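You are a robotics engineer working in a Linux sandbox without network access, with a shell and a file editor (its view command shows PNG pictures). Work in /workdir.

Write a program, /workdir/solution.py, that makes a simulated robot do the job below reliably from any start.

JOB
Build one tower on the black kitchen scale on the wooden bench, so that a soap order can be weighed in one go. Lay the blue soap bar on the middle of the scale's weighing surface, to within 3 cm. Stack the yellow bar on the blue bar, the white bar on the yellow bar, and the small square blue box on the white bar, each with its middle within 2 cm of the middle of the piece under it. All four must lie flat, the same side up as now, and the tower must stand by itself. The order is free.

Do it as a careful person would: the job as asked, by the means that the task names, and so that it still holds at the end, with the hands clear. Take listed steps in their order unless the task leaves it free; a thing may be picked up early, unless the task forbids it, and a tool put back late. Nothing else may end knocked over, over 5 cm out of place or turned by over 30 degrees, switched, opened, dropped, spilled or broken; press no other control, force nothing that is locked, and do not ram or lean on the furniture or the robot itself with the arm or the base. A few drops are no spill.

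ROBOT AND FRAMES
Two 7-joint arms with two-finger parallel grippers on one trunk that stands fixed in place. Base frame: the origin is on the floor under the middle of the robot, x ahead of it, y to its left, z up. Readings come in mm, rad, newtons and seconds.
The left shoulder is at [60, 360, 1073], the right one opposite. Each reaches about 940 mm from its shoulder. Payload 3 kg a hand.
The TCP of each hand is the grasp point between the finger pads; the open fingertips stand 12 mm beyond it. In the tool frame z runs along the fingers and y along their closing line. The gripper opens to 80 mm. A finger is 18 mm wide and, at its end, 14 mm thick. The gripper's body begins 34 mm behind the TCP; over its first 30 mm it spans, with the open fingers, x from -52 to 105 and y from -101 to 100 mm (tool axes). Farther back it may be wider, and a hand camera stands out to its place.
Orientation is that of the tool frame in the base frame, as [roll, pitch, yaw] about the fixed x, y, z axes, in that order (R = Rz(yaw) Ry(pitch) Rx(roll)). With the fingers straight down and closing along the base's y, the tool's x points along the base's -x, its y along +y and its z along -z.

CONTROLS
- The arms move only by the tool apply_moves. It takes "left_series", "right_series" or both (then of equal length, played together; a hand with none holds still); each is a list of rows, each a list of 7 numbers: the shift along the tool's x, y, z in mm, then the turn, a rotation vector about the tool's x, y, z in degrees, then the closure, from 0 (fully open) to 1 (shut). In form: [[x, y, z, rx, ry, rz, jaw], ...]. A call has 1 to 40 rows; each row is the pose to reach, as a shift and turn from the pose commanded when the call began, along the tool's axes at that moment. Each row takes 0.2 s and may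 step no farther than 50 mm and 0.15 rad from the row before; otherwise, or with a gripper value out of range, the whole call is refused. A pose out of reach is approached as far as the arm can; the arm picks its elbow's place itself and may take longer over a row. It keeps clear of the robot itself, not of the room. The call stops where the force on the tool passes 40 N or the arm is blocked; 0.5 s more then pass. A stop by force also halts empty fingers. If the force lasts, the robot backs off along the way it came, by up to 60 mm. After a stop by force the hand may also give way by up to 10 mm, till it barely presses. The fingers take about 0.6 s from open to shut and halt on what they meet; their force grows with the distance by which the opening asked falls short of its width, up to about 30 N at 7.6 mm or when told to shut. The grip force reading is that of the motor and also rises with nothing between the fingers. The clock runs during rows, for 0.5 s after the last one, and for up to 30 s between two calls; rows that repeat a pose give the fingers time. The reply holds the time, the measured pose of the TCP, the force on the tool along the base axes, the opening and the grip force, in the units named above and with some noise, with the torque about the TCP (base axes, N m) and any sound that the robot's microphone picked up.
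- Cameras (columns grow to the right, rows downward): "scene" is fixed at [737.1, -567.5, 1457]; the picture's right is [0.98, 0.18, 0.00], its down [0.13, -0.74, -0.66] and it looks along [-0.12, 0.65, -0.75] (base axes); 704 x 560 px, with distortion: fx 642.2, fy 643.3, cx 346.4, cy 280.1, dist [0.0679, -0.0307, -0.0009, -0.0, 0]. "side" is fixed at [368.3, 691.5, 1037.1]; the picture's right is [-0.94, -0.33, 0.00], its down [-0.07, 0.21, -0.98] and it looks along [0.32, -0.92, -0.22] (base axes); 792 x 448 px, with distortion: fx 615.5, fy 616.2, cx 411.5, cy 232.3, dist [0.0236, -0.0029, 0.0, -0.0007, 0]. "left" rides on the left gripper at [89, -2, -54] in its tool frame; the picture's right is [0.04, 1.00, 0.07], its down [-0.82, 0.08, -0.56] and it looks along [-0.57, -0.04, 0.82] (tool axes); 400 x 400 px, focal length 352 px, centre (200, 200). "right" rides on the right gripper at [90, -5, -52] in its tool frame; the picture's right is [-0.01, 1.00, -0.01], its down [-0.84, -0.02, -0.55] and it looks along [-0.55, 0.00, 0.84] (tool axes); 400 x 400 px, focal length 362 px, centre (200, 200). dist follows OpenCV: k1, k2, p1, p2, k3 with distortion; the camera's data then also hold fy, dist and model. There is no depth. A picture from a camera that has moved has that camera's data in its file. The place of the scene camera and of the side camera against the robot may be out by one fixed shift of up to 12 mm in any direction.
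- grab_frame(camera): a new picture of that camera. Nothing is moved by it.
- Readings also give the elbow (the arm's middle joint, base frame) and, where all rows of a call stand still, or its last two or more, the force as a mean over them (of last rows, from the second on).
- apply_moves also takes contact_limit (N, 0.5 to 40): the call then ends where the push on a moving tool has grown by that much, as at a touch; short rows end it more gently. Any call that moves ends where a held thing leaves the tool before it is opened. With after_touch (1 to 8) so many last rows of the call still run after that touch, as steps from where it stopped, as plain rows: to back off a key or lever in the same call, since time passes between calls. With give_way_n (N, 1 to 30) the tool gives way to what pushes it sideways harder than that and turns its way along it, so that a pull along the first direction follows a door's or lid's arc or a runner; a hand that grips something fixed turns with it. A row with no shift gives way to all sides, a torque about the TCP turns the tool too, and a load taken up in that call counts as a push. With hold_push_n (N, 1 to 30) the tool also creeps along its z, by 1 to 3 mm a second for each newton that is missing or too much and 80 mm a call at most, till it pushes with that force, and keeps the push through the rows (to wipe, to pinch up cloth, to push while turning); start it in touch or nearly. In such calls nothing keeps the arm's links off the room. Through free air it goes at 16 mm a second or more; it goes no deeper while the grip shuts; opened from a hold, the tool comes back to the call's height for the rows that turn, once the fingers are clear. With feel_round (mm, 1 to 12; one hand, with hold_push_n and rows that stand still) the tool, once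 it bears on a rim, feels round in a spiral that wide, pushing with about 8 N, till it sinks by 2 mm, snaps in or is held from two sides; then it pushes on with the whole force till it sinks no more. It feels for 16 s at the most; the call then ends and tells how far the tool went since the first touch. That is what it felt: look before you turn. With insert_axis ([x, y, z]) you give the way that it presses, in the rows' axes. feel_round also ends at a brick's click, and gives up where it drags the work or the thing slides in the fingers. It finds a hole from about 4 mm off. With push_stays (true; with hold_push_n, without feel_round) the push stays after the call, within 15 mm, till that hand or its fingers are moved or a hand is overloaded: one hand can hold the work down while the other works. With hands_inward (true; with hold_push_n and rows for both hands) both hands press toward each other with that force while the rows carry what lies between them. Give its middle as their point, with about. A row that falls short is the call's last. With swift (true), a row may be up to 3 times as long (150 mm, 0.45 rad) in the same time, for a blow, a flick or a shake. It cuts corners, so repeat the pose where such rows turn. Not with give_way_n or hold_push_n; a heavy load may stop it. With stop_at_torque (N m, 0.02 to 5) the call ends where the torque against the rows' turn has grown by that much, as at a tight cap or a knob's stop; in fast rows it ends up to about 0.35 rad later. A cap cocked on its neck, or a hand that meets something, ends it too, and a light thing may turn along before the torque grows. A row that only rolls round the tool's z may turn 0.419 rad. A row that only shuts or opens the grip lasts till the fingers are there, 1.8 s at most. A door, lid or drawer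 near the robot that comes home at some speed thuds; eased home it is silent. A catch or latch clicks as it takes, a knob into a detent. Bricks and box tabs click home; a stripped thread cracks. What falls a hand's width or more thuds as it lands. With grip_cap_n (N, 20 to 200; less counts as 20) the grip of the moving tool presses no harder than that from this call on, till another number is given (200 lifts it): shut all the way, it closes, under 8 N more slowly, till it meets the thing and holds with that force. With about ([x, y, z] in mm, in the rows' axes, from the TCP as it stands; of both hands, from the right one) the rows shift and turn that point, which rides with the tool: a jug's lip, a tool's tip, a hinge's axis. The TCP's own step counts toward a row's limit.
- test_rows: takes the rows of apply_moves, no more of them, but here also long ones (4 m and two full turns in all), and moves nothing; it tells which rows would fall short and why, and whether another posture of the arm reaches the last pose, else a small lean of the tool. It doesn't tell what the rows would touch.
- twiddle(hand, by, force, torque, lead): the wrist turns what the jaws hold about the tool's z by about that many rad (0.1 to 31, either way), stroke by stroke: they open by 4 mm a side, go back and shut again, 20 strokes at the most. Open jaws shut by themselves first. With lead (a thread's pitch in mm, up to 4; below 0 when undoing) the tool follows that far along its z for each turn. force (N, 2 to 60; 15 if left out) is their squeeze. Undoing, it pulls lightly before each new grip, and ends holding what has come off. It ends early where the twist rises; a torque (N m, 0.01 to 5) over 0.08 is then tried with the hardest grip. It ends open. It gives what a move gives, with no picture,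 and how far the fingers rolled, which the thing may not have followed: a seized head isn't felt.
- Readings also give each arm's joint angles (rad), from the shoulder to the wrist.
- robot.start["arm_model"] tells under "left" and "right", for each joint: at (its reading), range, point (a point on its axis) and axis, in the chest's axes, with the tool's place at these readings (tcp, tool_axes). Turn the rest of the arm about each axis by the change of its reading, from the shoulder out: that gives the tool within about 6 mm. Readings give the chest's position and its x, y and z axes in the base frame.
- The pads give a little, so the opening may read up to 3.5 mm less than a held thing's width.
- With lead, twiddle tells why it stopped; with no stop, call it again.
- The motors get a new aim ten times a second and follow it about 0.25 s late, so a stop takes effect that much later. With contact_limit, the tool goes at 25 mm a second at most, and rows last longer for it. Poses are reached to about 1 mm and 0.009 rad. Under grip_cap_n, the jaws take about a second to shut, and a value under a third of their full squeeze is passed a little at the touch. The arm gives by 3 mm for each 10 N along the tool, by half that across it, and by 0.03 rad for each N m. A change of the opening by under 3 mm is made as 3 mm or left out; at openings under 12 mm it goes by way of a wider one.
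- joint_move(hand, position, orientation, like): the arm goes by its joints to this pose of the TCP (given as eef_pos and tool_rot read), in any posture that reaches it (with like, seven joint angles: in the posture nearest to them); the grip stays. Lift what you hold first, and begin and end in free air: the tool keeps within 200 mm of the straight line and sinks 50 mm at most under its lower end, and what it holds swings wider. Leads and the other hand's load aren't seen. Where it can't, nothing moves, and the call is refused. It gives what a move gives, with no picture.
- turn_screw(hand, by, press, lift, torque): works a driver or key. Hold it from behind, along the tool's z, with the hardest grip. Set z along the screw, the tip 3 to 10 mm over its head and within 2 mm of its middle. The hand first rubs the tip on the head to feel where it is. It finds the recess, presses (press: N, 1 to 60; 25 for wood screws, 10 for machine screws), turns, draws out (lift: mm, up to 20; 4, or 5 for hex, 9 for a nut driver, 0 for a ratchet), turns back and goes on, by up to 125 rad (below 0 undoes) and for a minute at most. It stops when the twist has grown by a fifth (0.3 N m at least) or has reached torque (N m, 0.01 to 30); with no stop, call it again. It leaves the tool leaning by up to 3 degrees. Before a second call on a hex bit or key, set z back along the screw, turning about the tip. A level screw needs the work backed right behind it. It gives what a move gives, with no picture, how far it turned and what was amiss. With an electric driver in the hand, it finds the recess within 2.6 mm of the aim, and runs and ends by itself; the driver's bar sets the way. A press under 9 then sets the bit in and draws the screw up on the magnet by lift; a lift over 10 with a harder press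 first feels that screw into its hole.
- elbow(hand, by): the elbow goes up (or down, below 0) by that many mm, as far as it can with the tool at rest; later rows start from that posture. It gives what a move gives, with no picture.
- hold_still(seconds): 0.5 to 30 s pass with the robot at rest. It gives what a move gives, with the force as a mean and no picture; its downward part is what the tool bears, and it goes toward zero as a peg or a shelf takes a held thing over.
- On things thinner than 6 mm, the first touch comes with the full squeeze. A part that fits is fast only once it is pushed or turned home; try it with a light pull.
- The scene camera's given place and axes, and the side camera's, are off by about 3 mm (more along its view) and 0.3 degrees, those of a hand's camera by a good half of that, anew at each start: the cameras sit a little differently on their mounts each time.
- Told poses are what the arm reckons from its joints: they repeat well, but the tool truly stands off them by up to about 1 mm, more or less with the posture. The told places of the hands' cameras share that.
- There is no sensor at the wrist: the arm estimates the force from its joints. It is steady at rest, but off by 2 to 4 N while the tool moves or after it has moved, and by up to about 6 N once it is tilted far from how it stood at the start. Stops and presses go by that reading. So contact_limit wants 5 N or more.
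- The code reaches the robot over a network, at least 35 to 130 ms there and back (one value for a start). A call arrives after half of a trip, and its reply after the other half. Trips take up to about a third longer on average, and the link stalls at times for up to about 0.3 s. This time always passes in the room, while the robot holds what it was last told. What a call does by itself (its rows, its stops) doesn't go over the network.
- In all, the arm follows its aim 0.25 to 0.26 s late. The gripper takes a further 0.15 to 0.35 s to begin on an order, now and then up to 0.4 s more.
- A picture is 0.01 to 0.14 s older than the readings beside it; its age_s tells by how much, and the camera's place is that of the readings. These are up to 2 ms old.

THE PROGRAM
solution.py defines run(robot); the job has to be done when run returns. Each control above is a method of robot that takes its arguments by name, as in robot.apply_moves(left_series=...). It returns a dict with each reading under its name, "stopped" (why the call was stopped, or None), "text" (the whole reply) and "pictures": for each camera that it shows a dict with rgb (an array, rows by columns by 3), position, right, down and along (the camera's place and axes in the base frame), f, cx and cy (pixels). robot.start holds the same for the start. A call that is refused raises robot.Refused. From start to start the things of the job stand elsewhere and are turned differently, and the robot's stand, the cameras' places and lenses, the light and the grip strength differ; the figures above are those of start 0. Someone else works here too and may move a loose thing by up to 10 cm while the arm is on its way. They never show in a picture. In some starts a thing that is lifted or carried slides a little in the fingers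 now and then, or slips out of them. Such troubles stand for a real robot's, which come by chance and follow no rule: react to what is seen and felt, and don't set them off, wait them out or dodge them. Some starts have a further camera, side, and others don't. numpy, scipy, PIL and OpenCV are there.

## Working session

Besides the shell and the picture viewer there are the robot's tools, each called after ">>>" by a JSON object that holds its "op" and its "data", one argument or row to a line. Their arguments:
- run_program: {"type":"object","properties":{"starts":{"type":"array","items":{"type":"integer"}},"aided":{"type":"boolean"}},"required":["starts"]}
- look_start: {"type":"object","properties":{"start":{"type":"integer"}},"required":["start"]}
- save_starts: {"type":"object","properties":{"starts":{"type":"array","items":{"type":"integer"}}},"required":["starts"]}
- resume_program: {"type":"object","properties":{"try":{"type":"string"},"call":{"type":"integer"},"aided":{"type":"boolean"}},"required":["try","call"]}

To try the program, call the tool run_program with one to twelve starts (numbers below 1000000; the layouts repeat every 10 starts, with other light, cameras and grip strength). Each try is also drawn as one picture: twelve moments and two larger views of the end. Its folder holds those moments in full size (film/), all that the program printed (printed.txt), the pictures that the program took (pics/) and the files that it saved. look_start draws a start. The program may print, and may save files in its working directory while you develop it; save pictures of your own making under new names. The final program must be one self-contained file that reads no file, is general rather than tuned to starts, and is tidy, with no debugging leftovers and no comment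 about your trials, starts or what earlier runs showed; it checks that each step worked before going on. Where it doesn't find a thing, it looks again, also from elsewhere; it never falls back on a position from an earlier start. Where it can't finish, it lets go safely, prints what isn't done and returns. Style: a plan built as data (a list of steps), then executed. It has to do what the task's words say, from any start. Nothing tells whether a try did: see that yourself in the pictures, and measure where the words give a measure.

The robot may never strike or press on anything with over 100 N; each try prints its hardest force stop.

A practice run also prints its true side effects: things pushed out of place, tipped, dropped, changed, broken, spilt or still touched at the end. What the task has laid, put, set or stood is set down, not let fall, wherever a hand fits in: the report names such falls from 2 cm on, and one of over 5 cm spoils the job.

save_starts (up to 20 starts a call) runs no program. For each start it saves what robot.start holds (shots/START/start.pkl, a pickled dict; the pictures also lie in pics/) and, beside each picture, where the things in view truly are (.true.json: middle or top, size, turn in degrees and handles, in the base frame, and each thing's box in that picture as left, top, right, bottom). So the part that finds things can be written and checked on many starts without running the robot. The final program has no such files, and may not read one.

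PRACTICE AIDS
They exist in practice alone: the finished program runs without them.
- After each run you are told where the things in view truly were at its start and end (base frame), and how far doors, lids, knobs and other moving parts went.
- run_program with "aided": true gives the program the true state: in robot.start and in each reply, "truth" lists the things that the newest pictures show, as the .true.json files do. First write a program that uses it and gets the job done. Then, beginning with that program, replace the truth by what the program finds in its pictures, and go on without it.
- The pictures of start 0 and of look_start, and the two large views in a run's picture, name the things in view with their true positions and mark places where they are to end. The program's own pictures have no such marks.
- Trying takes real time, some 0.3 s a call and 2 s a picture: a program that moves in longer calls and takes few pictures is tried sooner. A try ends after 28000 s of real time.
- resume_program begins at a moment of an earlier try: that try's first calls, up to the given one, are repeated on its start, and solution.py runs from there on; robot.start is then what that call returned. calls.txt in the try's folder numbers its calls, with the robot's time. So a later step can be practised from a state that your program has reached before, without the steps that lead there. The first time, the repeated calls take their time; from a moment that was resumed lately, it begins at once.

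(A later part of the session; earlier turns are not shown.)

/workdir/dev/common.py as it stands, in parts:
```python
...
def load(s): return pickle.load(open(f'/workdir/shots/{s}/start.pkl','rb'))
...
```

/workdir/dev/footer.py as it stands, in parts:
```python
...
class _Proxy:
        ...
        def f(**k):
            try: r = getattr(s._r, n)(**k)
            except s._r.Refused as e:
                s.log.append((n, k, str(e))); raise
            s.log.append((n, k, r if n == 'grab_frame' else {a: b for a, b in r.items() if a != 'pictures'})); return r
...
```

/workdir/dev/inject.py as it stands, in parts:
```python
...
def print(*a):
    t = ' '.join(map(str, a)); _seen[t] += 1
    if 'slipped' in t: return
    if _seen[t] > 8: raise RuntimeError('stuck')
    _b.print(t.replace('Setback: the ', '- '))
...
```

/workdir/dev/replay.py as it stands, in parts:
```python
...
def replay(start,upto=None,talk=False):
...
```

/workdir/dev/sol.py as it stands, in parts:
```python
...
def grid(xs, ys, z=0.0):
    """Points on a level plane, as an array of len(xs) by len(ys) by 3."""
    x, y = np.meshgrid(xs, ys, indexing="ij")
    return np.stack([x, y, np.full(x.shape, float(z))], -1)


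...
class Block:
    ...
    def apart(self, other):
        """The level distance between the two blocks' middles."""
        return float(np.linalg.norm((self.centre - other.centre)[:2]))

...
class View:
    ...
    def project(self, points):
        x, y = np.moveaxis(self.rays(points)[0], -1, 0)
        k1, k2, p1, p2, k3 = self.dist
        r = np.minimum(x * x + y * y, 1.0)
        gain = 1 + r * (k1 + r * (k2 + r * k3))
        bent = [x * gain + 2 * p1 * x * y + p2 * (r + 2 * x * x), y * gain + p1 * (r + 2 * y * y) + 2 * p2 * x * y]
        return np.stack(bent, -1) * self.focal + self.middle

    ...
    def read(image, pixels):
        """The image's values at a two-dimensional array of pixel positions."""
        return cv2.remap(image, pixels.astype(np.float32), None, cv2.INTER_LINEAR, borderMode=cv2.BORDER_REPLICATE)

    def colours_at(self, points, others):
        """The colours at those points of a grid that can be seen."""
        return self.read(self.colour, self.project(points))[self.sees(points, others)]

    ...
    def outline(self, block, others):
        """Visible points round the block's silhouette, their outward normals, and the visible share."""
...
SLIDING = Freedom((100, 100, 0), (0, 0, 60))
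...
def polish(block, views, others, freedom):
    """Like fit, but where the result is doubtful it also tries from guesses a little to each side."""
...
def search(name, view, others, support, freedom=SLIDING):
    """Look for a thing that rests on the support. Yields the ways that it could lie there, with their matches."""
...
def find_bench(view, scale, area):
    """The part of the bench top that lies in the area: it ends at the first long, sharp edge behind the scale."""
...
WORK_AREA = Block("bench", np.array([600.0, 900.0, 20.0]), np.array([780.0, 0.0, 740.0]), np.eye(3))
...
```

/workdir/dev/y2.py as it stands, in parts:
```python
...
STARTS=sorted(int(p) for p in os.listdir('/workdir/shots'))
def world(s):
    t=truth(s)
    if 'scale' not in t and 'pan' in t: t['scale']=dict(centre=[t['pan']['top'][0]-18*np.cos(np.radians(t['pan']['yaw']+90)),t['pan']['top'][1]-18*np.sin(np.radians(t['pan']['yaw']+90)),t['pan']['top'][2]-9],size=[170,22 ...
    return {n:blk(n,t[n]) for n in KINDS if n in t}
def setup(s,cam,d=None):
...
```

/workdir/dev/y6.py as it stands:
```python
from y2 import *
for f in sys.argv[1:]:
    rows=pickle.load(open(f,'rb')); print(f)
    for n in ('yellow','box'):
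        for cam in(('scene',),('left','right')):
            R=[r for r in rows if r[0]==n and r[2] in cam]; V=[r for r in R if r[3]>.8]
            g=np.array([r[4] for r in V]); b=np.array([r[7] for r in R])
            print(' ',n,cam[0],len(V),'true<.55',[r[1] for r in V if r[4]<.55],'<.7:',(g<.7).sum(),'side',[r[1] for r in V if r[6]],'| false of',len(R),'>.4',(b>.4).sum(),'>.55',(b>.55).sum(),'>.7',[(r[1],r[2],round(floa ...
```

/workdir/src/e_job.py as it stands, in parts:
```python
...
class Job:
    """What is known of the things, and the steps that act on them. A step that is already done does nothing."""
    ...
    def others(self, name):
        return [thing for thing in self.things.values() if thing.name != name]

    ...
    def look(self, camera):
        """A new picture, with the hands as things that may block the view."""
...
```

>>> {"op": "run_program", "data": {
  "starts": [825619,858,965,929,921,913,844,839]
}}

```text
start 825619: the program ran to its end; ended at 282 s after 154 calls; force stops 0; side effects: none; picture: runs/044_start825619/film.png
truly, at the start (base frame, mm): laundry soap bar middle [572.0, -152.0, 773.0], turned -179.0 degrees; kitchen scale pan top [761.0, -22.0, 773.0], turned -89.0 degrees; laundry soap bar middle [640.0, 156.0, 773.0], turned -179.0 degrees; laundry soap bar middle [828.0, -178.0, 773.0], turned -149.0 degrees; laundry blue box middle [561.0, 278.0, 765.0], turned 144.0 degrees; kitchen scale tare button middle [658.0, -79.0, 774.0], slid to -0.0 (shut 0.0, open 2.0); kitchen scale middle [743.0, -22.0, 764.0], turned -89.0 degrees
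truly, at the end (base frame, mm): laundry soap bar middle [762.0, -23.0, 791.0], turned -179.0 degrees; kitchen scale pan top [761.0, -22.0, 773.0], turned -89.0 degrees; laundry soap bar middle [758.0, -23.0, 827.0], turned -179.0 degrees; laundry soap bar middle [760.0, -23.0, 863.0], turned -178.0 degrees; laundry blue box middle [757.0, -23.0, 891.0], turned 92.0 degrees; kitchen scale tare button middle [658.0, -79.0, 774.0], slid to -0.0 (shut 0.0, open 2.0)
truly, parts that move: kitchen scale tare button slides from 0 (shut) to 2 (open) mm: -0 at the start, -0 to -0 on the way, -0 at the end; laundry light switch turns from -8 (shut) to 8 (open) degrees: 8 at the start, 8 to 8 on the way, 8 at the end
The blue bar lies 1 mm from its place on the kitchen scale.
The yellow bar lies 1 mm from its place on the blue bar.
The white bar lies 1 mm from its place on the yellow bar.
The blue box lies 1 mm from its place on the white bar.
cpu 16 calls 155

start 858: the program ran to its end; ended at 353 s after 189 calls; force stops 1, the hardest at 40 N; side effects: none; picture: runs/044_start858/film.png
truly, at the start (base frame, mm): laundry soap bar middle [768.0, -198.0, 759.0], turned -177.0 degrees; kitchen scale pan top [791.0, 21.0, 759.0], turned -87.0 degrees; laundry soap bar middle [644.0, 194.0, 759.0], turned -177.0 degrees; laundry soap bar middle [886.0, -151.0, 759.0], turned -147.0 degrees; laundry blue box middle [574.0, 290.0, 751.0], turned -91.0 degrees; kitchen scale tare button middle [690.0, -39.0, 760.0], slid to -0.0 (shut 0.0, open 2.0); kitchen scale middle [773.0, 20.0, 750.0], turned -87.0 degrees
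truly, at the end (base frame, mm): laundry soap bar middle [791.0, 21.0, 777.0], turned -177.0 degrees; kitchen scale pan top [791.0, 21.0, 759.0], turned -87.0 degrees; laundry soap bar middle [791.0, 21.0, 813.0], turned -177.0 degrees; laundry soap bar middle [790.0, 21.0, 849.0], turned -177.0 degrees; laundry blue box middle [791.0, 21.0, 877.0], turned -87.0 degrees
truly, parts that move: kitchen scale tare button slides from 0 (shut) to 2 (open) mm: -0 at the start, -0 to -0 on the way, -0 at the end
Setback: the piece slipped out of the fingers.
The blue bar lies 1 mm from its place on the kitchen scale.
The yellow bar lies 1 mm from its place on the blue bar.
The white bar lies 1 mm from its place on the yellow bar.
The blue box lies 1 mm from its place on the white bar.
cpu 18 calls 190

start 965: the program ran to its end; ended at 217 s after 127 calls; force stops 1, the hardest at 40 N; side effects: none; picture: runs/044_start965/film.png
truly, at the start (base frame, mm): laundry soap bar middle [684.0, -254.0, 768.0], turned -179.0 degrees; kitchen scale pan top [800.0, -45.0, 768.0], turned -89.0 degrees; laundry soap bar middle [685.0, 148.0, 768.0], turned -179.0 degrees; laundry soap bar middle [848.0, -238.0, 768.0], turned -149.0 degrees; laundry blue box middle [668.0, 236.0, 760.0], turned 78.0 degrees; kitchen scale tare button middle [697.0, -101.0, 769.0], slid to -0.0 (shut 0.0, open 2.0); kitchen scale middle [782.0, -45.0, 759.0], turned -89.0 degrees
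truly, at the end (base frame, mm): laundry soap bar middle [803.0, -46.0, 786.0], turned -180.0 degrees; kitchen scale pan top [800.0, -45.0, 768.0], turned -89.0 degrees; laundry soap bar middle [802.0, -48.0, 822.0], turned -179.0 degrees; laundry soap bar middle [802.0, -49.0, 858.0], turned -179.0 degrees; laundry blue box middle [801.0, -51.0, 886.0], turned 91.0 degrees
truly, parts that move: kitchen scale tare button slides from 0 (shut) to 2 (open) mm: -0 at the start, -0 to -0 on the way, -0 at the end; laundry light switch turns from -8 (shut) to 8 (open) degrees: 8 at the start, 8 to 8 on the way, 8 at the end
Setback: the piece slipped out of the fingers.
The blue bar lies 2 mm from its place on the kitchen scale.
The yellow bar lies 2 mm from its place on the blue bar.
The white bar lies 1 mm from its place on the yellow bar.
The blue box lies 2 mm from its place on the white bar.
cpu 15 calls 128

start 929: the program ran to its end; ended at 288 s after 164 calls; force stops 0; side effects: none; picture: runs/044_start929/film.png
truly, at the start (base frame, mm): laundry soap bar middle [572.0, -152.0, 773.0], turned -179.0 degrees; kitchen scale pan top [761.0, -22.0, 773.0], turned -89.0 degrees; laundry soap bar middle [640.0, 156.0, 773.0], turned -179.0 degrees; laundry soap bar middle [828.0, -178.0, 773.0], turned -149.0 degrees; laundry blue box middle [561.0, 278.0, 765.0], turned 144.0 degrees; kitchen scale tare button middle [658.0, -79.0, 774.0], slid to -0.0 (shut 0.0, open 2.0); kitchen scale middle [743.0, -22.0, 764.0], turned -89.0 degrees
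truly, at the end (base frame, mm): laundry soap bar middle [762.0, -21.0, 791.0], turned -179.0 degrees; kitchen scale pan top [761.0, -22.0, 773.0], turned -89.0 degrees; laundry soap bar middle [763.0, -22.0, 827.0], turned -179.0 degrees; laundry soap bar middle [761.0, -23.0, 863.0], turned -178.0 degrees; laundry blue box middle [759.0, -23.0, 891.0], turned 92.0 degrees
truly, parts that move: kitchen scale tare button slides from 0 (shut) to 2 (open) mm: -0 at the start, -0 to -0 on the way, -0 at the end
Setback: the blue bar is not where it was expected.
Setback: the piece slipped out of the fingers.
Setback: the piece slipped out of the fingers.
The blue bar lies 1 mm from its place on the kitchen scale.
The yellow bar lies 1 mm from its place on the blue bar.
The white bar lies 3 mm from its place on the yellow bar.
The blue box lies 1 mm from its place on the white bar.
cpu 19 calls 165

start 921: the program ran to its end; ended at 226 s after 129 calls; force stops 0; side effects: none; picture: runs/044_start921/film.png
truly, at the start (base frame, mm): laundry soap bar middle [636.0, -212.0, 776.0], turned 178.0 degrees; kitchen scale pan top [785.0, -50.0, 776.0], turned -92.0 degrees; laundry soap bar middle [678.0, 147.0, 776.0], turned 178.0 degrees; laundry soap bar middle [794.0, -239.0, 776.0], turned -152.0 degrees; laundry blue box middle [583.0, 232.0, 768.0], turned 125.0 degrees; kitchen scale tare button middle [679.0, -101.0, 777.0], slid to -0.0 (shut 0.0, open 2.0); kitchen scale middle [767.0, -49.0, 767.0], turned -92.0 degrees
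truly, at the end (base frame, mm): laundry soap bar middle [787.0, -49.0, 794.0], turned 178.0 degrees; kitchen scale pan top [785.0, -50.0, 776.0], turned -92.0 degrees; laundry soap bar middle [783.0, -51.0, 830.0], turned 178.0 degrees; laundry soap bar middle [784.0, -50.0, 866.0], turned 179.0 degrees; laundry blue box middle [780.0, -52.0, 894.0], turned 89.0 degrees; kitchen scale tare button middle [679.0, -101.0, 777.0], slid to -0.0 (shut 0.0, open 2.0)
truly, parts that move: kitchen scale tare button slides from 0 (shut) to 2 (open) mm: -0 at the start, -0 to -0 on the way, -0 at the end
Setback: the piece slipped out of the fingers.
The blue bar lies 1 mm from its place on the kitchen scale.
The yellow bar lies 1 mm from its place on the blue bar.
The white bar lies 3 mm from its place on the yellow bar.
The blue box lies 1 mm from its place on the white bar.
cpu 15 calls 130

start 913: the program ran to its end; ended at 193 s after 109 calls; force stops 0; side effects: none; picture: runs/044_start913/film.png
truly, at the start (base frame, mm): laundry soap bar middle [654.0, -164.0, 769.0], turned -176.0 degrees; kitchen scale pan top [810.0, 8.0, 769.0], turned -86.0 degrees; laundry soap bar middle [660.0, 177.0, 769.0], turned -176.0 degrees; laundry soap bar middle [864.0, -151.0, 769.0], turned -146.0 degrees; laundry blue box middle [582.0, 329.0, 761.0], turned 123.0 degrees; kitchen scale tare button middle [711.0, -55.0, 770.0], slid to -0.0 (shut 0.0, open 2.0); kitchen scale middle [792.0, 6.0, 760.0], turned -86.0 degrees
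truly, at the end (base frame, mm): laundry soap bar middle [811.0, 6.0, 787.0], turned -176.0 degrees; kitchen scale pan top [810.0, 8.0, 769.0], turned -86.0 degrees; laundry soap bar middle [809.0, 9.0, 823.0], turned -175.0 degrees; laundry soap bar middle [809.0, 6.0, 859.0], turned -175.0 degrees; laundry blue box middle [807.0, 10.0, 887.0], turned 95.0 degrees
truly, parts that move: kitchen scale tare button slides from 0 (shut) to 2 (open) mm: -0 at the start, -0 to -0 on the way, -0 at the end
The blue bar lies 4 mm from its place on the kitchen scale.
The yellow bar lies 3 mm from its place on the blue bar.
The white bar lies 3 mm from its place on the yellow bar.
The blue box lies 2 mm from its place on the white bar.
cpu 13 calls 110

start 844: the program ran to its end; ended at 347 s after 194 calls; force stops 0; side effects: none; picture: runs/044_start844/film.png
truly, at the start (base frame, mm): laundry soap bar middle [709.0, -332.0, 770.0], turned 176.0 degrees; kitchen scale pan top [795.0, -139.0, 770.0], turned -94.0 degrees; laundry soap bar middle [659.0, 40.0, 770.0], turned 176.0 degrees; laundry soap bar middle [850.0, -297.0, 770.0], turned -154.0 degrees; laundry blue box middle [606.0, 123.0, 762.0], turned 174.0 degrees; kitchen scale middle [777.0, -138.0, 761.0], turned -94.0 degrees; kitchen scale tare button middle [687.0, -187.0, 771.0], slid to -0.0 (shut 0.0, open 2.0)
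truly, at the end (base frame, mm): laundry soap bar middle [797.0, -139.0, 788.0], turned 176.0 degrees; kitchen scale pan top [795.0, -139.0, 770.0], turned -94.0 degrees; laundry soap bar middle [796.0, -138.0, 824.0], turned 176.0 degrees; laundry soap bar middle [794.0, -138.0, 860.0], turned 176.0 degrees; laundry blue box middle [794.0, -138.0, 888.0], turned 176.0 degrees; kitchen scale tare button middle [687.0, -187.0, 771.0], slid to -0.0 (shut 0.0, open 2.0)
truly, parts that move: kitchen scale tare button slides from 0 (shut) to 2 (open) mm: -0 at the start, -0 to -0 on the way, -0 at the end
Setback: the grip on the blue box failed.
The blue bar lies 1 mm from its place on the kitchen scale.
The yellow bar lies 1 mm from its place on the blue bar.
The white bar lies 1 mm from its place on the yellow bar.
The blue box lies 0 mm from its place on the white bar.
cpu 19 calls 195

start 839: the program ran to its end; ended at 187 s after 109 calls; force stops 0; side effects: none; picture: runs/044_start839/film.png
truly, at the start (base frame, mm): laundry soap bar middle [572.0, -152.0, 773.0], turned -179.0 degrees; kitchen scale pan top [761.0, -22.0, 773.0], turned -89.0 degrees; laundry soap bar middle [640.0, 156.0, 773.0], turned -179.0 degrees; laundry soap bar middle [828.0, -178.0, 773.0], turned -149.0 degrees; laundry blue box middle [561.0, 278.0, 765.0], turned 144.0 degrees; kitchen scale tare button middle [658.0, -79.0, 774.0], slid to -0.0 (shut 0.0, open 2.0); kitchen scale middle [743.0, -22.0, 764.0], turned -89.0 degrees
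truly, at the end (base frame, mm): laundry soap bar middle [760.0, -23.0, 791.0], turned -179.0 degrees; kitchen scale pan top [761.0, -22.0, 773.0], turned -89.0 degrees; laundry soap bar middle [761.0, -24.0, 827.0], turned -179.0 degrees; laundry soap bar middle [758.0, -24.0, 863.0], turned -179.0 degrees; laundry blue box middle [758.0, -24.0, 891.0], turned 91.0 degrees
truly, parts that move: kitchen scale tare button slides from 0 (shut) to 2 (open) mm: -0 at the start, -0 to -0 on the way, -0 at the end
The blue bar lies 2 mm from its place on the kitchen scale.
The yellow bar lies 1 mm from its place on the blue bar.
The white bar lies 0 mm from its place on the yellow bar.
The blue box lies 2 mm from its place on the white bar.
cpu 11 calls 110
```

```bash
cd /workdir/dev && cat trace.py | head -30; sed -n '/^class Body/,$p' ../src/c_arm.py
```

```text
import sys,pickle,glob,numpy as np
from scipy.spatial.transform import Rotation
np.set_printoptions(precision=1,suppress=True,linewidth=200)
p=sorted(glob.glob(f'/workdir/runs/*_start{sys.argv[1]}/log.pkl'))[-1]; L=pickle.load(open(p,'rb'))
a,b=(int(sys.argv[2]),int(sys.argv[3])) if len(sys.argv)>2 else (1,len(L))
for i,(n,k,r) in enumerate(L):
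    if not a<=i<b: continue
    if isinstance(r,str): print(i,n,'REFUSED',r[:150]); continue
    if n=='grab_frame': print(i,'look',k['camera']); continue
    h=k.get('hand') or ('left' if 'left_series' in k else 'right')
    R=Rotation.from_euler('xyz',r[h+'_tool_rot']).as_matrix()
    print(i,n[:5],h[0],f"t{r['time']:.0f}",np.array(r[h+'_eef_pos']),f"h{np.degrees(np.arctan2(R[1,0],R[0,0])):.0f} l{np.degrees(np.arcsin(R[2,0])):.0f} g{r[h+'_finger_gap']:.0f} Fz{r[h+'_ft_force'][2]:.0f}",'G' if 'contact_limit' in k else '',np.array(r[h+'_joint angles']) if n=='joint_move' or len(sys.argv)>4 else '',(r['stopped'] or '')[:60])
class Body:
    """The two hands, moved on straight ways, with the newest readings."""

    def __init__(self, robot):
        self.robot, self.state = robot, robot.start
        chest, axes = np.array(self.state["chest position"]), np.array(self.state["chest axes"])
        eye = np.array(self.state["pictures"]["scene"]["position"])
        self.arms = {hand: Arm(self.state["arm_model"][hand], chest, axes, eye) for hand in HANDS}
        self.closure, self.held_width = dict.fromkeys(HANDS, 0.0), dict.fromkeys(HANDS)

    def call(self, control, **arguments):
        try:
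            self.state = control(**arguments)
        except self.robot.Refused as refusal:
            raise Setback(f"a move was refused: {refusal}") from refusal

    def pose(self, hand):
        rot = Rotation.from_euler("xyz", self.state[f"{hand}_tool_rot"]).as_matrix()
        return Pose(np.array(self.state[f"{hand}_eef_pos"], float), rot)

    def gap(self, hand):
        return self.state[f"{hand}_finger_gap"]

    def joints(self, hand):
        return np.array(self.state[f"{hand}_joint angles"])

    def holds(self, hand):
        return self.held_width[hand] is not None and self.gap(hand) > self.held_width[hand] - 10

    def is_at(self, hand, aim):
        pose = self.pose(hand)
        return np.linalg.norm(pose.at - aim.at) < 5 and np.linalg.norm(pose.turn_to(aim)) < 3

    def move(self, hand, aim, step=30, **options):
        """Move towards the aim by so many mm a row. Returns why the move was stopped, or None."""
        path, loaded = self.pose(hand).towards(aim, step, 6), self.holds(hand)
        for first in range(0, len(path), 40):
            here = self.pose(hand)
            rows = [[*((pose.at - here.at) @ here.rot), *here.turn_to(pose), self.closure[hand]]
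                    for pose in path[first:first + 40]]
            self.call(self.robot.apply_moves, **{f"{hand}_series": np.array(rows).tolist()}, **options)
            stopped = self.state["stopped"]
            if loaded and stopped and self.state[f"{hand}_gripper_force"] < 5:
                self.call(self.robot.hold_still, seconds=0.5)
            if loaded and not self.holds(hand):
                raise Setback("the piece slipped out of the fingers")
            if stopped:
                return stopped
        return None

    def go(self, hand, aim, step=30):
        """Move through free air, and make sure that the hand arrives."""
        stopped = self.move(hand, aim, step)
        if not self.is_at(hand, aim):
            raise Setback(f"the {hand} hand did not arrive: {stopped or 'it fell short'}")

    def feel(self, hand, aim, step=1.5, force=6):
        """Creep towards the aim. Returns whether something was touched; a touch counts if it repeats."""
        last = None
        for _ in range(8):
            if not self.move(hand, aim, step, contact_limit=force):
                return False
            here = self.pose(hand).at
            if last is not None and np.linalg.norm(here - last) < 1.5:
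                break
            last = here
        return True

    def set_opening(self, hand, opening, **options):
        self.closure[hand], self.held_width[hand] = float(np.clip(1 - opening / FULL_OPENING, 0, 1)), None
        row = [0.0] * 6 + [self.closure[hand]]
        self.call(self.robot.apply_moves, **{f"{hand}_series": [row] * 3}, **options)

    def grip(self, hand, width, force):
        """Shut the fingers. Returns whether they hold something of this width."""
        self.set_opening(hand, 0, grip_cap_n=force)
        if abs(self.gap(hand) - width) < 8:
            self.held_width[hand] = self.gap(hand)
        return self.holds(hand)

    def take_posture(self, hand, joints):
        """At the ready pose or near it, bring the arm into this posture."""
        ready = self.arms[hand].ready
        if np.abs(self.joints(hand) - joints).max() > 0.04:
            self.call(self.robot.joint_move, hand=hand, position=ready.at.tolist(), like=joints.tolist(),
                      orientation=Rotation.from_matrix(ready.rot).as_euler("xyz").tolist())

    def park(self, hand, free_height):
        """Draw the hand back along its fingers to the free height and bring it to the ready pose."""
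        arm, pose = self.arms[hand], self.pose(hand)
        if self.is_at(hand, arm.ready):
            return
        free = pose.back(max(0.0, free_height - pose.at[2]) / -pose.rot[2, 2])
        for _ in range(2):
            if not self.is_at(hand, free):
                self.move(hand, free, 20)
        heading = np.degrees(np.arctan2(pose.rot[1, 0], pose.rot[0, 0]))
        self.move(hand, Pose(arm.ready.at, attitude(heading, 0)), 40)
        self.take_posture(hand, arm.postures[0])
```

```bash
cd /workdir/dev && cat > g1.py <<'E'
import pickle,sys,numpy as np
np.set_printoptions(precision=1,suppress=True,linewidth=170)
for run in sys.argv[1:]:
    L=pickle.load(open(f'/workdir/runs/{run}/log.pkl','rb')); print(run)
    t=0
    for i,(n,a,r) in enumerate(L):
        if n=='apply_moves' and ('grip_cap_n' in a or (r.get('stopped') and 'contact' not in str(r['stopped']))):
            h='left' if 'left_series' in a else 'right'
            print(i,h,'dt %.1f'%(r['time']-t),np.array(r[h+'_eef_pos']),'gap',r[h+'_finger_gap'],'gf',r[h+'_gripper_force'],np.array(r[h+'_ft_force']),{k:v for k,v in a.items() if 'series' not in k},str(r.get('stopped'))[:90])
        t=r.get('time',t)
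E
python g1.py 044_start844 044_start858 044_start965 | cut -c1-260
```

```text
044_start844
23 right dt 4.4 [ 797.9 -138.3  784.5] gap 0.0 gf 21.9 [-0.6 -0.7  1.9] {'contact_limit': 6} stopped in row 19 (right hand): the force on the tool changed by as much as was asked; the
24 right dt 1.6 [ 797.8 -138.1  784.5] gap 0.0 gf 21.6 [-0.7 -0.5  1.5] {'contact_limit': 6} stopped in row 5 (right hand): the force on the tool changed by as much as was asked; the 
49 right dt 3.5 [ 736.7 -334.8  806.5] gap 0.0 gf 0.3 [-1.4  0.1  1.2] {'grip_cap_n': 20.0} None
98 right dt 1.7 [ 708.1 -332.6  773.6] gap 55.2 gf 30.9 [-0.6 -0.6  0.3] {'grip_cap_n': 40.0} None
104 right dt 2.3 [ 795.8 -138.7  791.7] gap 55.2 gf 30.9 [-1.1 -0.4  1.1] {'contact_limit': 6} stopped in row 9 (right hand): the force on the tool changed by as much as was asked; the 
105 right dt 1.4 [ 795.9 -139.   791.6] gap 55.2 gf 31.0 [-0.7 -0.5  1.7] {'contact_limit': 6} stopped in row 4 (right hand): the force on the tool changed by as much as was asked; the 
125 right dt 2.1 [658.7  39.7 774.1] gap 55.2 gf 31.1 [ 0.2 -1.5  1.6] {'grip_cap_n': 40.0} None
131 right dt 2.3 [ 795.2 -138.5  828.1] gap 55.2 gf 31.1 [-1.4 -0.6  0.6] {'contact_limit': 6} stopped in row 9 (right hand): the force on the tool changed by as much as was asked; the 
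132 right dt 1.4 [ 795.4 -138.3  828. ] gap 55.2 gf 31.0 [-2.8  0.2  4.1] {'contact_limit': 6} stopped in row 4 (right hand): the force on the tool changed by as much as was asked; the 
152 right dt 2.1 [ 849.4 -297.3  773.8] gap 55.2 gf 31.5 [-1.8 -0.3  2.3] {'grip_cap_n': 40.0} None
158 right dt 2.3 [ 793.9 -137.9  863.8] gap 55.2 gf 31.2 [-1.   0.1  1.2] {'contact_limit': 6} stopped in row 9 (right hand): the force on the tool changed by as much as was asked; the 
159 right dt 1.4 [ 794.1 -138.1  863.8] gap 55.2 gf 31.1 [-2.1 -0.3  2.5] {'contact_limit': 6} stopped in row 4 (right hand): the force on the tool changed by as much as was asked; the 
179 right dt 2.3 [605.  123.8 770. ] gap 43.6 gf 17.3 [-0.9 -0.7  1.2] {'grip_cap_n': 20.0} None
185 right dt 2.3 [ 793.2 -138.1  895.9] gap 43.6 gf 17.7 [-0.6 -1.   2.6] {'contact_limit': 6} stopped in row 9 (right hand): the force on the tool changed by as much as was asked; the 
186 right dt 1.3 [ 793.4 -137.8  895.8] gap 43.6 gf 17.7 [-0.5 -1.   2.7] {'contact_limit': 6} stopped in row 4 (right hand): the force on the tool changed by as much as was asked; the 
044_start858
43 left dt 4.6 [795.4  20.9 774.8] gap 0.0 gf 25.4 [-1.5  1.4 -1.6] {'contact_limit': 6} stopped in row 20 (left hand): the force on the tool changed by as much as was asked; the 
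44 left dt 1.2 [795.6  21.2 774.4] gap 0.0 gf 0.1 [-1.4  1.5 -1.7] {'contact_limit': 6} stopped in row 4 (left hand): the force on the tool passed its limit at 40 N (the readings
88 right dt 2.1 [ 770.  -196.9  764.3] gap 55.1 gf 33.1 [-1.   0.6  1. ] {'grip_cap_n': 40.0} None
94 right dt 2.1 [793.5  21.1 782.5] gap 55.1 gf 32.6 [-0.2  1.6 -1.8] {'contact_limit': 6} stopped in row 8 (right hand): the force on the tool changed by as much as was asked; the 
95 right dt 1.5 [793.1  20.9 782.5] gap 55.1 gf 33.7 [-0.2  1.6 -0.3] {'contact_limit': 6} stopped in row 4 (right hand): the force on the tool changed by as much as was asked; the 
110 left dt 1.8 [644.7 193.3 764.7] gap 55.1 gf 33.0 [-0.6  1.9 -1.4] {'grip_cap_n': 40.0} None
111 left dt 1.7 [644.8 193.3 837.7] gap 17.9 gf 0.0 [-1.6  2.2 -2.9] {} stopped in row 5 (left hand): the held thing left the tool; the commanded pose is now the 
130 left dt 1.5 [646.5 193.2 763.4] gap 55.1 gf 32.6 [-0.7 -0.1 -2.9] {'grip_cap_n': 40.0} None
136 left dt 2.4 [791.6  20.8 817.6] gap 55.1 gf 33.1 [-1.6  0.1 -3.8] {'contact_limit': 6} stopped in row 9 (left hand): the force on the tool changed by as much as was asked; the c
137 left dt 1.4 [791.6  20.7 817.6] gap 55.1 gf 33.0 [-0.7 -0.2 -1.1] {'contact_limit': 6} stopped in row 4 (left hand): the force on the tool changed by as much as was asked; the c
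152 right dt 2.1 [ 886.  -150.2  763.6] gap 55.1 gf 32.9 [-0.5 -0.6  0.4] {'grip_cap_n': 40.0} None
158 right dt 2.5 [791.1  21.5 853.7] gap 55.1 gf 33.0 [-0.3 -1.1  0.7] {'contact_limit': 6} stopped in row 10 (right hand): the force on the tool changed by as much as was asked; the
159 right dt 1.4 [790.1  21.3 853.8] gap 55.1 gf 32.9 [ 0.4 -1.   0.2] {'contact_limit': 6} stopped in row 4 (right hand): the force on the tool changed by as much as was asked; the 
174 left dt 2.4 [574.2 290.9 760. ] gap 43.7 gf 18.6 [-0.3  2.8 -1.5] {'grip_cap_n': 20.0} None
180 left dt 2.2 [790.7  20.8 886.1] gap 43.7 gf 18.7 [-0.6  1.3 -1. ] {'contact_limit': 6} stopped in row 8 (left hand): the force on the tool changed by as much as was asked; the c
181 left dt 1.5 [790.7  20.9 886. ] gap 43.7 gf 18.8 [-0.1  1.1 -1.2] {'contact_limit': 6} stopped in row 5 (left hand): the force on the tool changed by as much as was asked; the c
044_start965
13 right dt 5.4 [805.7 -45.2 781.5] gap 9.9 gf 0.0 [-1.6 -0.7  2.2] {'contact_limit': 6} stopped in row 24 (right hand): the force on the tool passed its limit at 40 N (the readin
14 right dt 1.2 [805.9 -45.  781.6] gap 0.0 gf 0.0 [-0.1 -0.2  0.2] {'contact_limit': 6} stopped in row 3 (right hand): the force on the tool changed by as much as was asked; the 
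28 right dt 2.1 [ 683.  -256.   771.4] gap 55.1 gf 43.3 [ 1.5 -1.1 -0.3] {'grip_cap_n': 40.0} None
34 right dt 2.5 [801.5 -46.1 788.9] gap 55.1 gf 43.1 [ 0.8 -0.1 -1. ] {'contact_limit': 6} stopped in row 10 (right hand): the force on the tool changed by as much as was asked; the
35 right dt 1.5 [801.5 -46.1 788.9] gap 55.1 gf 42.3 [ 0.7 -0.6 -1.6] {'contact_limit': 6} stopped in row 5 (right hand): the force on the tool changed by as much as was asked; the 
50 left dt 1.5 [685.8 146.4 771.3] gap 55.1 gf 42.7 [-2.1  1.6  1.3] {'grip_cap_n': 40.0} None
56 left dt 2.3 [802.3 -48.4 825.2] gap 55.1 gf 42.7 [-0.8  1.3 -0.5] {'contact_limit': 6} stopped in row 8 (left hand): the force on the tool changed by as much as was asked; the c
57 left dt 1.2 [802.1 -48.1 825.2] gap 55.1 gf 42.7 [-2.2  1.1 -1.6] {'contact_limit': 6} stopped in row 3 (left hand): the force on the tool changed by as much as was asked; the c
72 right dt 2.5 [ 849.  -238.1  770.3] gap 55.1 gf 42.1 [-1.1 -1.4  4.6] {'grip_cap_n': 40.0} None
78 right dt 2.6 [802.2 -49.4 860.3] gap 55.1 gf 43.6 [0.8 0.  0.1] {'contact_limit': 6} stopped in row 10 (right hand): the force on the tool changed by as much as was asked; the
79 right dt 1.5 [802.2 -48.9 860.3] gap 55.1 gf 42.5 [ 0.2  0.  -0.2] {'contact_limit': 6} stopped in row 5 (right hand): the force on the tool changed by as much as was asked; the 
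93 left dt 2.8 [668.5 235.3 766.6] gap 44.2 gf 17.0 [-1.   1.8  1.5] {'grip_cap_n': 20.0} None
94 left dt 2.3 [667.9 234.1 903.9] gap 40.3 gf 0.0 [-0.2  1.7  0.5] {} stopped in row 10 (left hand): the held thing left the tool; the commanded pose is now the
112 left dt 3.0 [666.  228.9 767.7] gap 43.7 gf 21.0 [-1.2  0.5  1.3] {'grip_cap_n': 20.0} None
118 left dt 2.2 [801.8 -50.6 893.7] gap 43.7 gf 20.5 [-2.   0.1  0.2] {'contact_limit': 6} stopped in row 8 (left hand): the force on the tool changed by as much as was asked; the c
119 left dt 1.6 [801.6 -50.6 893.7] gap 43.7 gf 20.1 [-1.7  0.   0.2] {'contact_limit': 6} stopped in row 5 (left hand): the force on the tool changed by as much as was asked; the c
```

```bash
cd /workdir/dev && cat replay.py | head -60; python replay.py 044_start844 100 2>&1 | cut -c1-200 | head -70
```

```text
import sys,pickle,glob,numpy as np
from ev3 import *
import sol
class End(Exception): pass
class Replay:
    class Refused(Exception): pass
    def __init__(s,start,upto=None):
        p=sorted(glob.glob(f'/workdir/runs/*{start}/log.pkl' if '_' in str(start) else f'/workdir/runs/*_start{start}/log.pkl'))[-1]; s.L=pickle.load(open(p,'rb')); s.start=s.L[0][2]; s.i=0; s.upto=upto or len(s.L)-1
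    def __getattr__(s,n):
        def f(**k):
            if s.i>=s.upto: raise End()
            s.i+=1; m,kk,r=s.L[s.i]
            if m!=n: raise End(f'diverged at {s.i}: {m} vs {n}')
            if isinstance(r,str): raise s.Refused(r)
            key=[q for q in k if 'series' in q]
            if key and key[0] in kk and k[key[0]][-1][6]==1 and kk[key[0]][-1][6]==0:
                s.i+=1; r=dict(s.L[s.i][2],stopped='dropped')
                while s.L[s.i+1][0]=='grab_frame': s.i+=1
            return r
        return f
def show(t): return t and f"{t.name}{np.round(t.centre).astype(int)} y{t.yaw:.0f} t{np.degrees(np.arccos(min(1,t.rot[2,2]))):.0f}{' SIDE' if t.on_side else ''}"
def replay(start,upto=None,talk=False):
    r=Replay(start,upto); J=[]; init=sol.Job.__init__; loc=sol.Job.locate; fnd=sol.Job.find
    def grab(self,robot): init(self,robot); J.append(self)
    def locate(self,name,hand,within):
        k=self.things[name]
        try: return loc(self,name,hand,within)
        except sol.Setback:
            T=r.L[r.i][2].get('truth',[]); T=T['things'] if isinstance(T,dict) else T
            print(r.i,'locate',show(k),'->',show(self.things.get(name)),[(*map(int,t['centre']),int(t['tilt'])) for t in T if 'soap' in t['name'] or 'blue box' in t['name']]); raise
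    def find(self,name,view,*a):
        f=fnd(self,name,view,*a); print(r.i,'  find',name,show(f[0]),round(f[1],2)); return f
    sol.Job.__init__=grab
    if talk: sol.Job.locate=locate; sol.Job.find=find
    try: sol.run(r)
    except End as e: print('end',r.i,e)
    sol.Job.__init__=init; sol.Job.locate=loc; sol.Job.find=fnd
    return J[0],r
if __name__=='__main__':
    j,r=replay(sys.argv[1],int(sys.argv[2]) if len(sys.argv)>2 else None,True)
    for n,t in j.things.items(): print(show(t),t.size)
5   find blue blue[ 720 -332  776] y-7 t0 0.98
5   find yellow yellow[667  36 776] y-4 t0 0.97
5   find white white[ 858 -297  776] y26 t0 1.0
5   find box None 0.0
8   find box None 0.0
13   find box box[ 736 -337  804] y-4 t0 0.7
29   find blue blue[ 710 -336  770] y-6 t0 1.0
29   find yellow yellow[657  35 770] y-4 t0 0.97
29   find white white[ 850 -300  770] y27 t0 0.99
29   find box None 0.0
32   find box None 0.0
37   find box box[ 733 -337  798] y-4 t0 0.75
44   find box box[ 687 -333  798] y-5 t0 0.59
46   find box box[ 700 -332  798] y-4 t0 0.64
Setback: the grip on the blue box failed.
54   find box None 0.0
57   find box None 0.0
62   find box box[ 733 -335  798] y-5 t0 0.68
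67   find box box[609 119 762] y-4 t0 0.7
72   find box None 0.0
77   find box box[ 688 -335  798] y85 t0 0.6
82   find box box[608 119 762] y-4 t0 0.75
end 100 
scale[ 778 -138  761] y-4 t0 [219.87 167.59  18.  ]
yellow[657  35 770] y-4 t0 [100.  55.  36.]
white[ 850 -300  770] y27 t0 [100.  55.  36.]
box[606 119 762] y-6 t0 [46.19 45.59 20.  ]
```

```bash
cd /workdir/dev && cat > v1.py <<'E'
# show pictures, maps and telling of a replay at given calls
from replay import *
def shots(run,calls,name):
    ims=[]; look=sol.Job.look
    def spy(self,camera):
        v=look(self,camera); i=self.robot.i
        if i in calls:
            im=self.robot.L[i][2]['pictures'][camera]['rgb'][...,::-1].copy()
            A=[im]+[cv2.cvtColor((m[name]*255).astype(np.uint8),cv2.COLOR_GRAY2BGR) for m in(v.maps,v.telling)]
            if camera=='scene':
                c=np.clip(v.project(np.array([720,-60,770.])).astype(int),190,[514,370]); A=[a[c[1]-190:c[1]+190,c[0]-190:c[0]+190] for a in A]
            im=np.vstack([cv2.resize(a,(260,260)) for a in A]); cv2.putText(im,f'{i} {camera}',(3,12),0,.45,(0,255,0)); ims.append(im)
        return v
    sol.Job.look=spy; replay(run,max(calls)); sol.Job.look=look
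    cv2.imwrite('z.png',np.hstack(ims))
if __name__=='__main__': shots(sys.argv[1],list(map(int,sys.argv[3:])),sys.argv[2])
E
python v1.py 044_start844 box 29 37 44 46 67 82
```

```text
Setback: the grip on the blue box failed.
end 82 
```

View /workdir/dev/z.png

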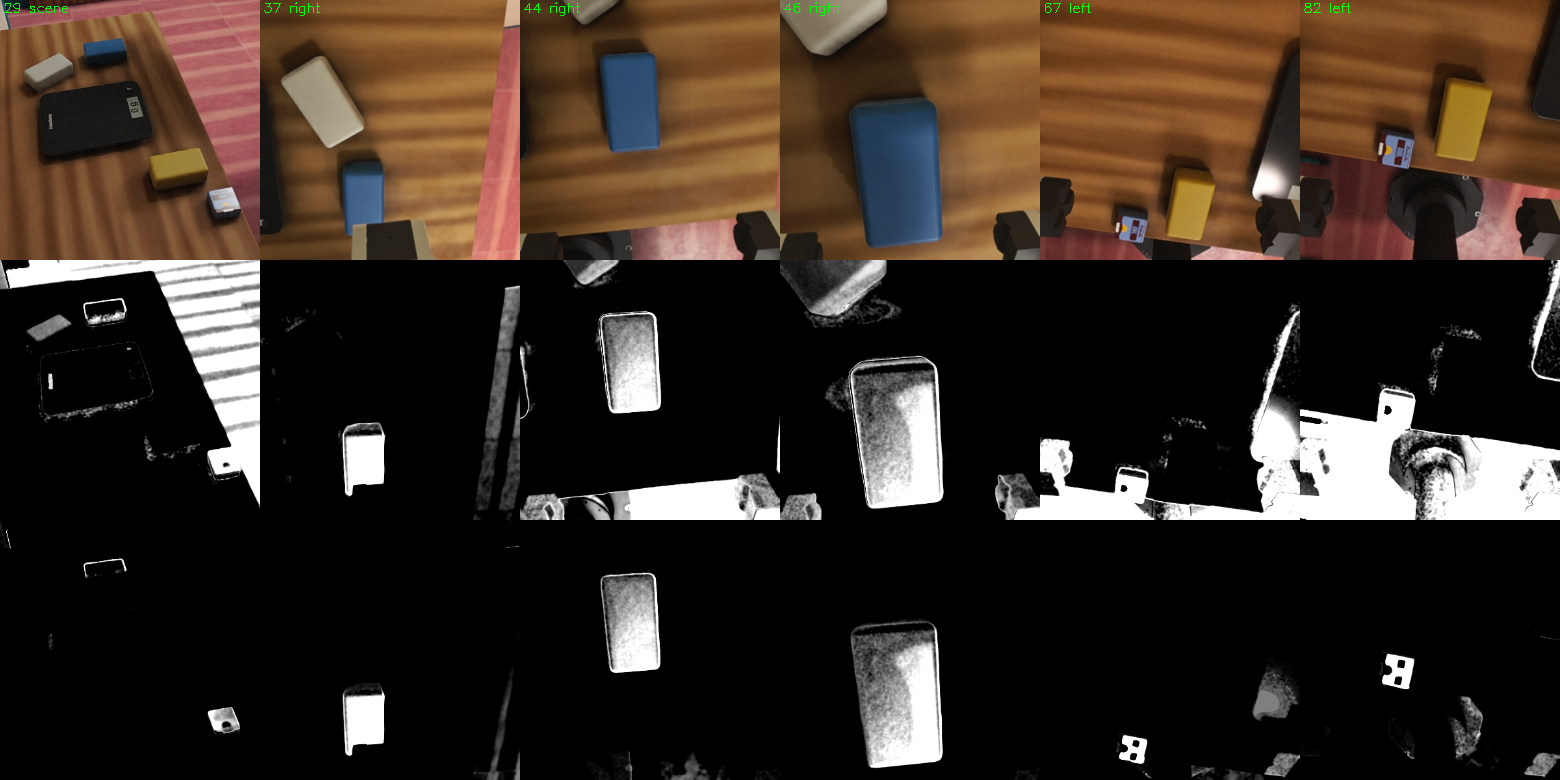

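```bash
cd /workdir/dev && cat > b1.py <<'E'
from y2 import *
def one(s):
    rows=[]; d=load(s)
    for cam in ('scene','left','right'):
        r=setup(s,cam,d)
        if not r: continue
        j,v,B,_=r
        for n in ('blue','box','white'):
            o=j.others(n)
            if v.outline(B[n],o)[2]<.8: continue
            b,m=polish(B[n],[v],o,SLIDING)
            P=b.world(grid(np.linspace(-.35,.35,15),np.linspace(-.3,.3,15),.5)*b.size)
            c=v.colours_at(P,o)
            if len(c)<100: continue
            k=np.argsort(c[:,0]+c[:,1]); c=c[k[-50:-10] if n=='box' else k[10:50]].mean(0)
            rows.append((n,s,cam,*c,*v.wood,v.read(v.telling['box'],v.project(P)).mean(),v.read(v.maps['box'],v.project(P)).mean()))
    return rows
if __name__=='__main__':
  rows=sum(Pool(2).map(one,STARTS),[]); pickle.dump(rows,open('b1.pkl','wb'))
  im=np.full((500,1400,3),255,np.uint8)
  for k in(0,1):
    for g in np.arange(-.2,1.41,.2):
        x=int(700*k+100+g*400); cv2.line(im,(x,0),(x,500),(220,220,220)); cv2.putText(im,'%.1f'%g,(x,495),0,.4,(0,0,0))
        y=int(400-g*400); cv2.line(im,(0,y),(1400,y),(220,220,220)); cv2.putText(im,'%.1f'%g,(0,y),0,.4,(0,0,0))
  for r in rows:
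    col={'blue':(255,0,0),'box':(0,0,255),'white':(0,160,0)}[r[0]]
    cv2.circle(im,(int(100+r[3]*400),int(400-r[4]*400)),2,col,-1); cv2.circle(im,(int(800+(r[3]-r[6])*400),int(400-r[4]*400)),2,col,-1)
  cv2.imwrite('z.png',im)
  for n in('blue','white'):
    R=[r for r in rows if r[0]==n]; print(n,len(R),[(r[1],r[2][0],round(float(r[9]),2)) for r in sorted(R,key=lambda r:-r[9]) if r[9]>.1][:30], sum(r[9]>.1 for r in R))
E
export OMP_NUM_THREADS=1; python b1.py
```

```text
blue 597 [(8, 's', 1.0), (8, 'r', 1.0), (14, 'r', 1.0), (15, 's', 1.0), (21, 's', 1.0), (21, 'r', 1.0), (22, 's', 1.0), (24, 's', 1.0), (24, 'r', 1.0), (25, 'r', 1.0), (26, 'r', 1.0), (30, 's', 1.0), (36, 's', 1.0), (72, 's', 1.0), (77, 's', 1.0), (80, 'r', 1.0), (83, 's', 1.0), (85, 'r', 1.0), (90, 's', 1.0), (91, 'r', 1.0), (94, 'r', 1.0), (95, 'r', 1.0), (109, 's', 1.0), (109, 'r', 1.0), (110, 's', 1.0), (110, 'r', 1.0), (828, 's', 1.0), (838, 's', 1.0), (838, 'r', 1.0), (843, 's', 1.0)] 227
white 585 [(0, 's', 0.5), (825, 's', 0.5), (895, 'r', 0.5), (808, 's', 0.5), (956, 's', 0.47), (500029, 's', 0.46), (828, 's', 0.46), (500003, 's', 0.46), (58, 's', 0.45), (961, 's', 0.44), (857, 's', 0.42), (71, 'r', 0.41), (12, 's', 0.41), (945, 's', 0.39), (52, 's', 0.38), (895, 's', 0.37), (48, 's', 0.37), (32, 's', 0.35), (995, 's', 0.35), (862, 's', 0.31), (885, 'r', 0.3), (50, 's', 0.27), (922, 's', 0.26), (949, 'r', 0.26), (860, 's', 0.25), (957, 's', 0.25), (50, 'r', 0.24), (54, 's', 0.21), (841, 's', 0.21), (891, 's', 0.21)] 39
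```

View /workdir/dev/z.png

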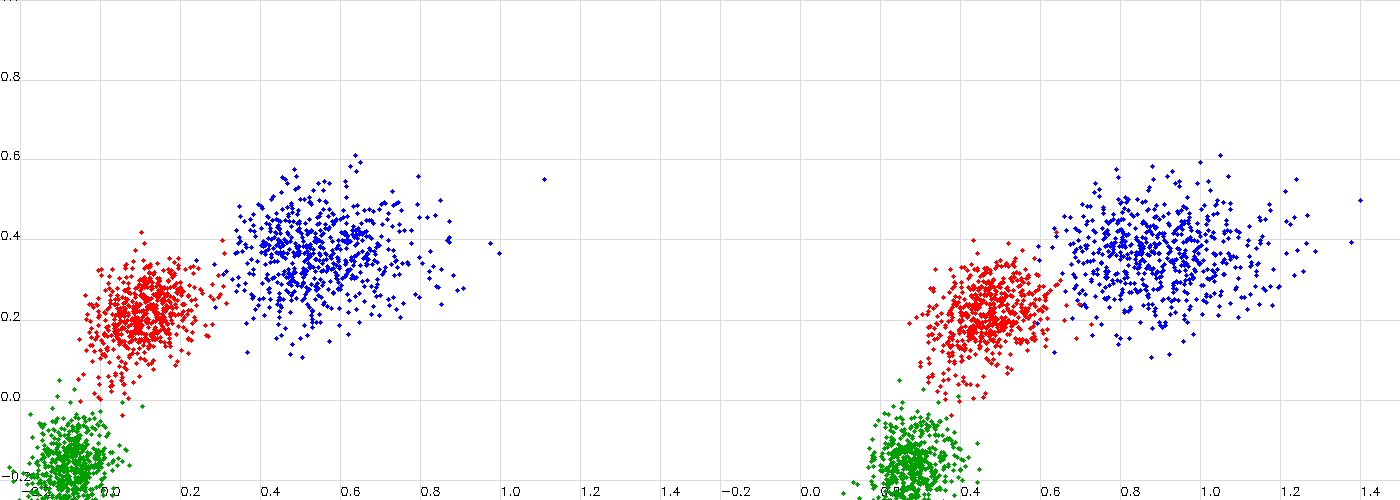

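```bash
cd /workdir && cp dev/sol.py dev/sol_v8.py && cat > dev/y5.py <<'E'
# true finds and best false finds
from y2 import *
def one(s):
    rows=[]; d=load(s)
    for cam in ('scene','left','right'):
        r=setup(s,cam,d)
        if not r: continue
        j,v,B,_=r
        if cam=='scene': j.bench=bench=find_bench(v,B['scale'],WORK_AREA)
        else: j.bench=bench
        for n in sys.argv[2:]:
            o=j.others(n); share=v.outline(B[n],o)[2]
            F=[(m*0.9**((u is not j.bench)+int(p.on_side)+1.5*p.leans),p) for u in (j.bench,*o) for p,m in search(n,v,o,u)]
            good=max([(m,p.apart(B[n]),p.on_side) for m,p in F if p.apart(B[n])<30],default=(0,0,0))
            bad=max([(m,p) for m,p in F if p.apart(B[n])>=30],key=lambda f:f[0],default=(0,None))
            rows.append((n,s,cam,share,*good,*bad))
    return rows
if __name__=='__main__':
    rows=sum(Pool(2).map(one,STARTS,chunksize=4),[]); pickle.dump(rows,open(sys.argv[1],'wb'))
E
sed -i "s/for n in ('yellow','box'):/for n in sorted({r[0] for r in rows}):/" dev/y6.py
cd dev; export OMP_NUM_THREADS=1; time python y5.py b_v8.pkl box; python y6.py b_v8.pkl
```

```text
b_v8.pkl
  box scene 290 true<.55 [11, 51, 844] <.7: 23 side [14, 17, 66, 85, 104, 907, 986] | false of 333 >.4 171 >.55 48 >.7 [(820, 'scene', 0.71, 0.86), (984, 'scene', 0.72, 0.94)]
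  box left 276 true<.55 [] <.7: 1 side [] | false of 656 >.4 145 >.55 44 >.7 []
real	6m8.153s
user	11m53.804s
sys	0m1.082s
```

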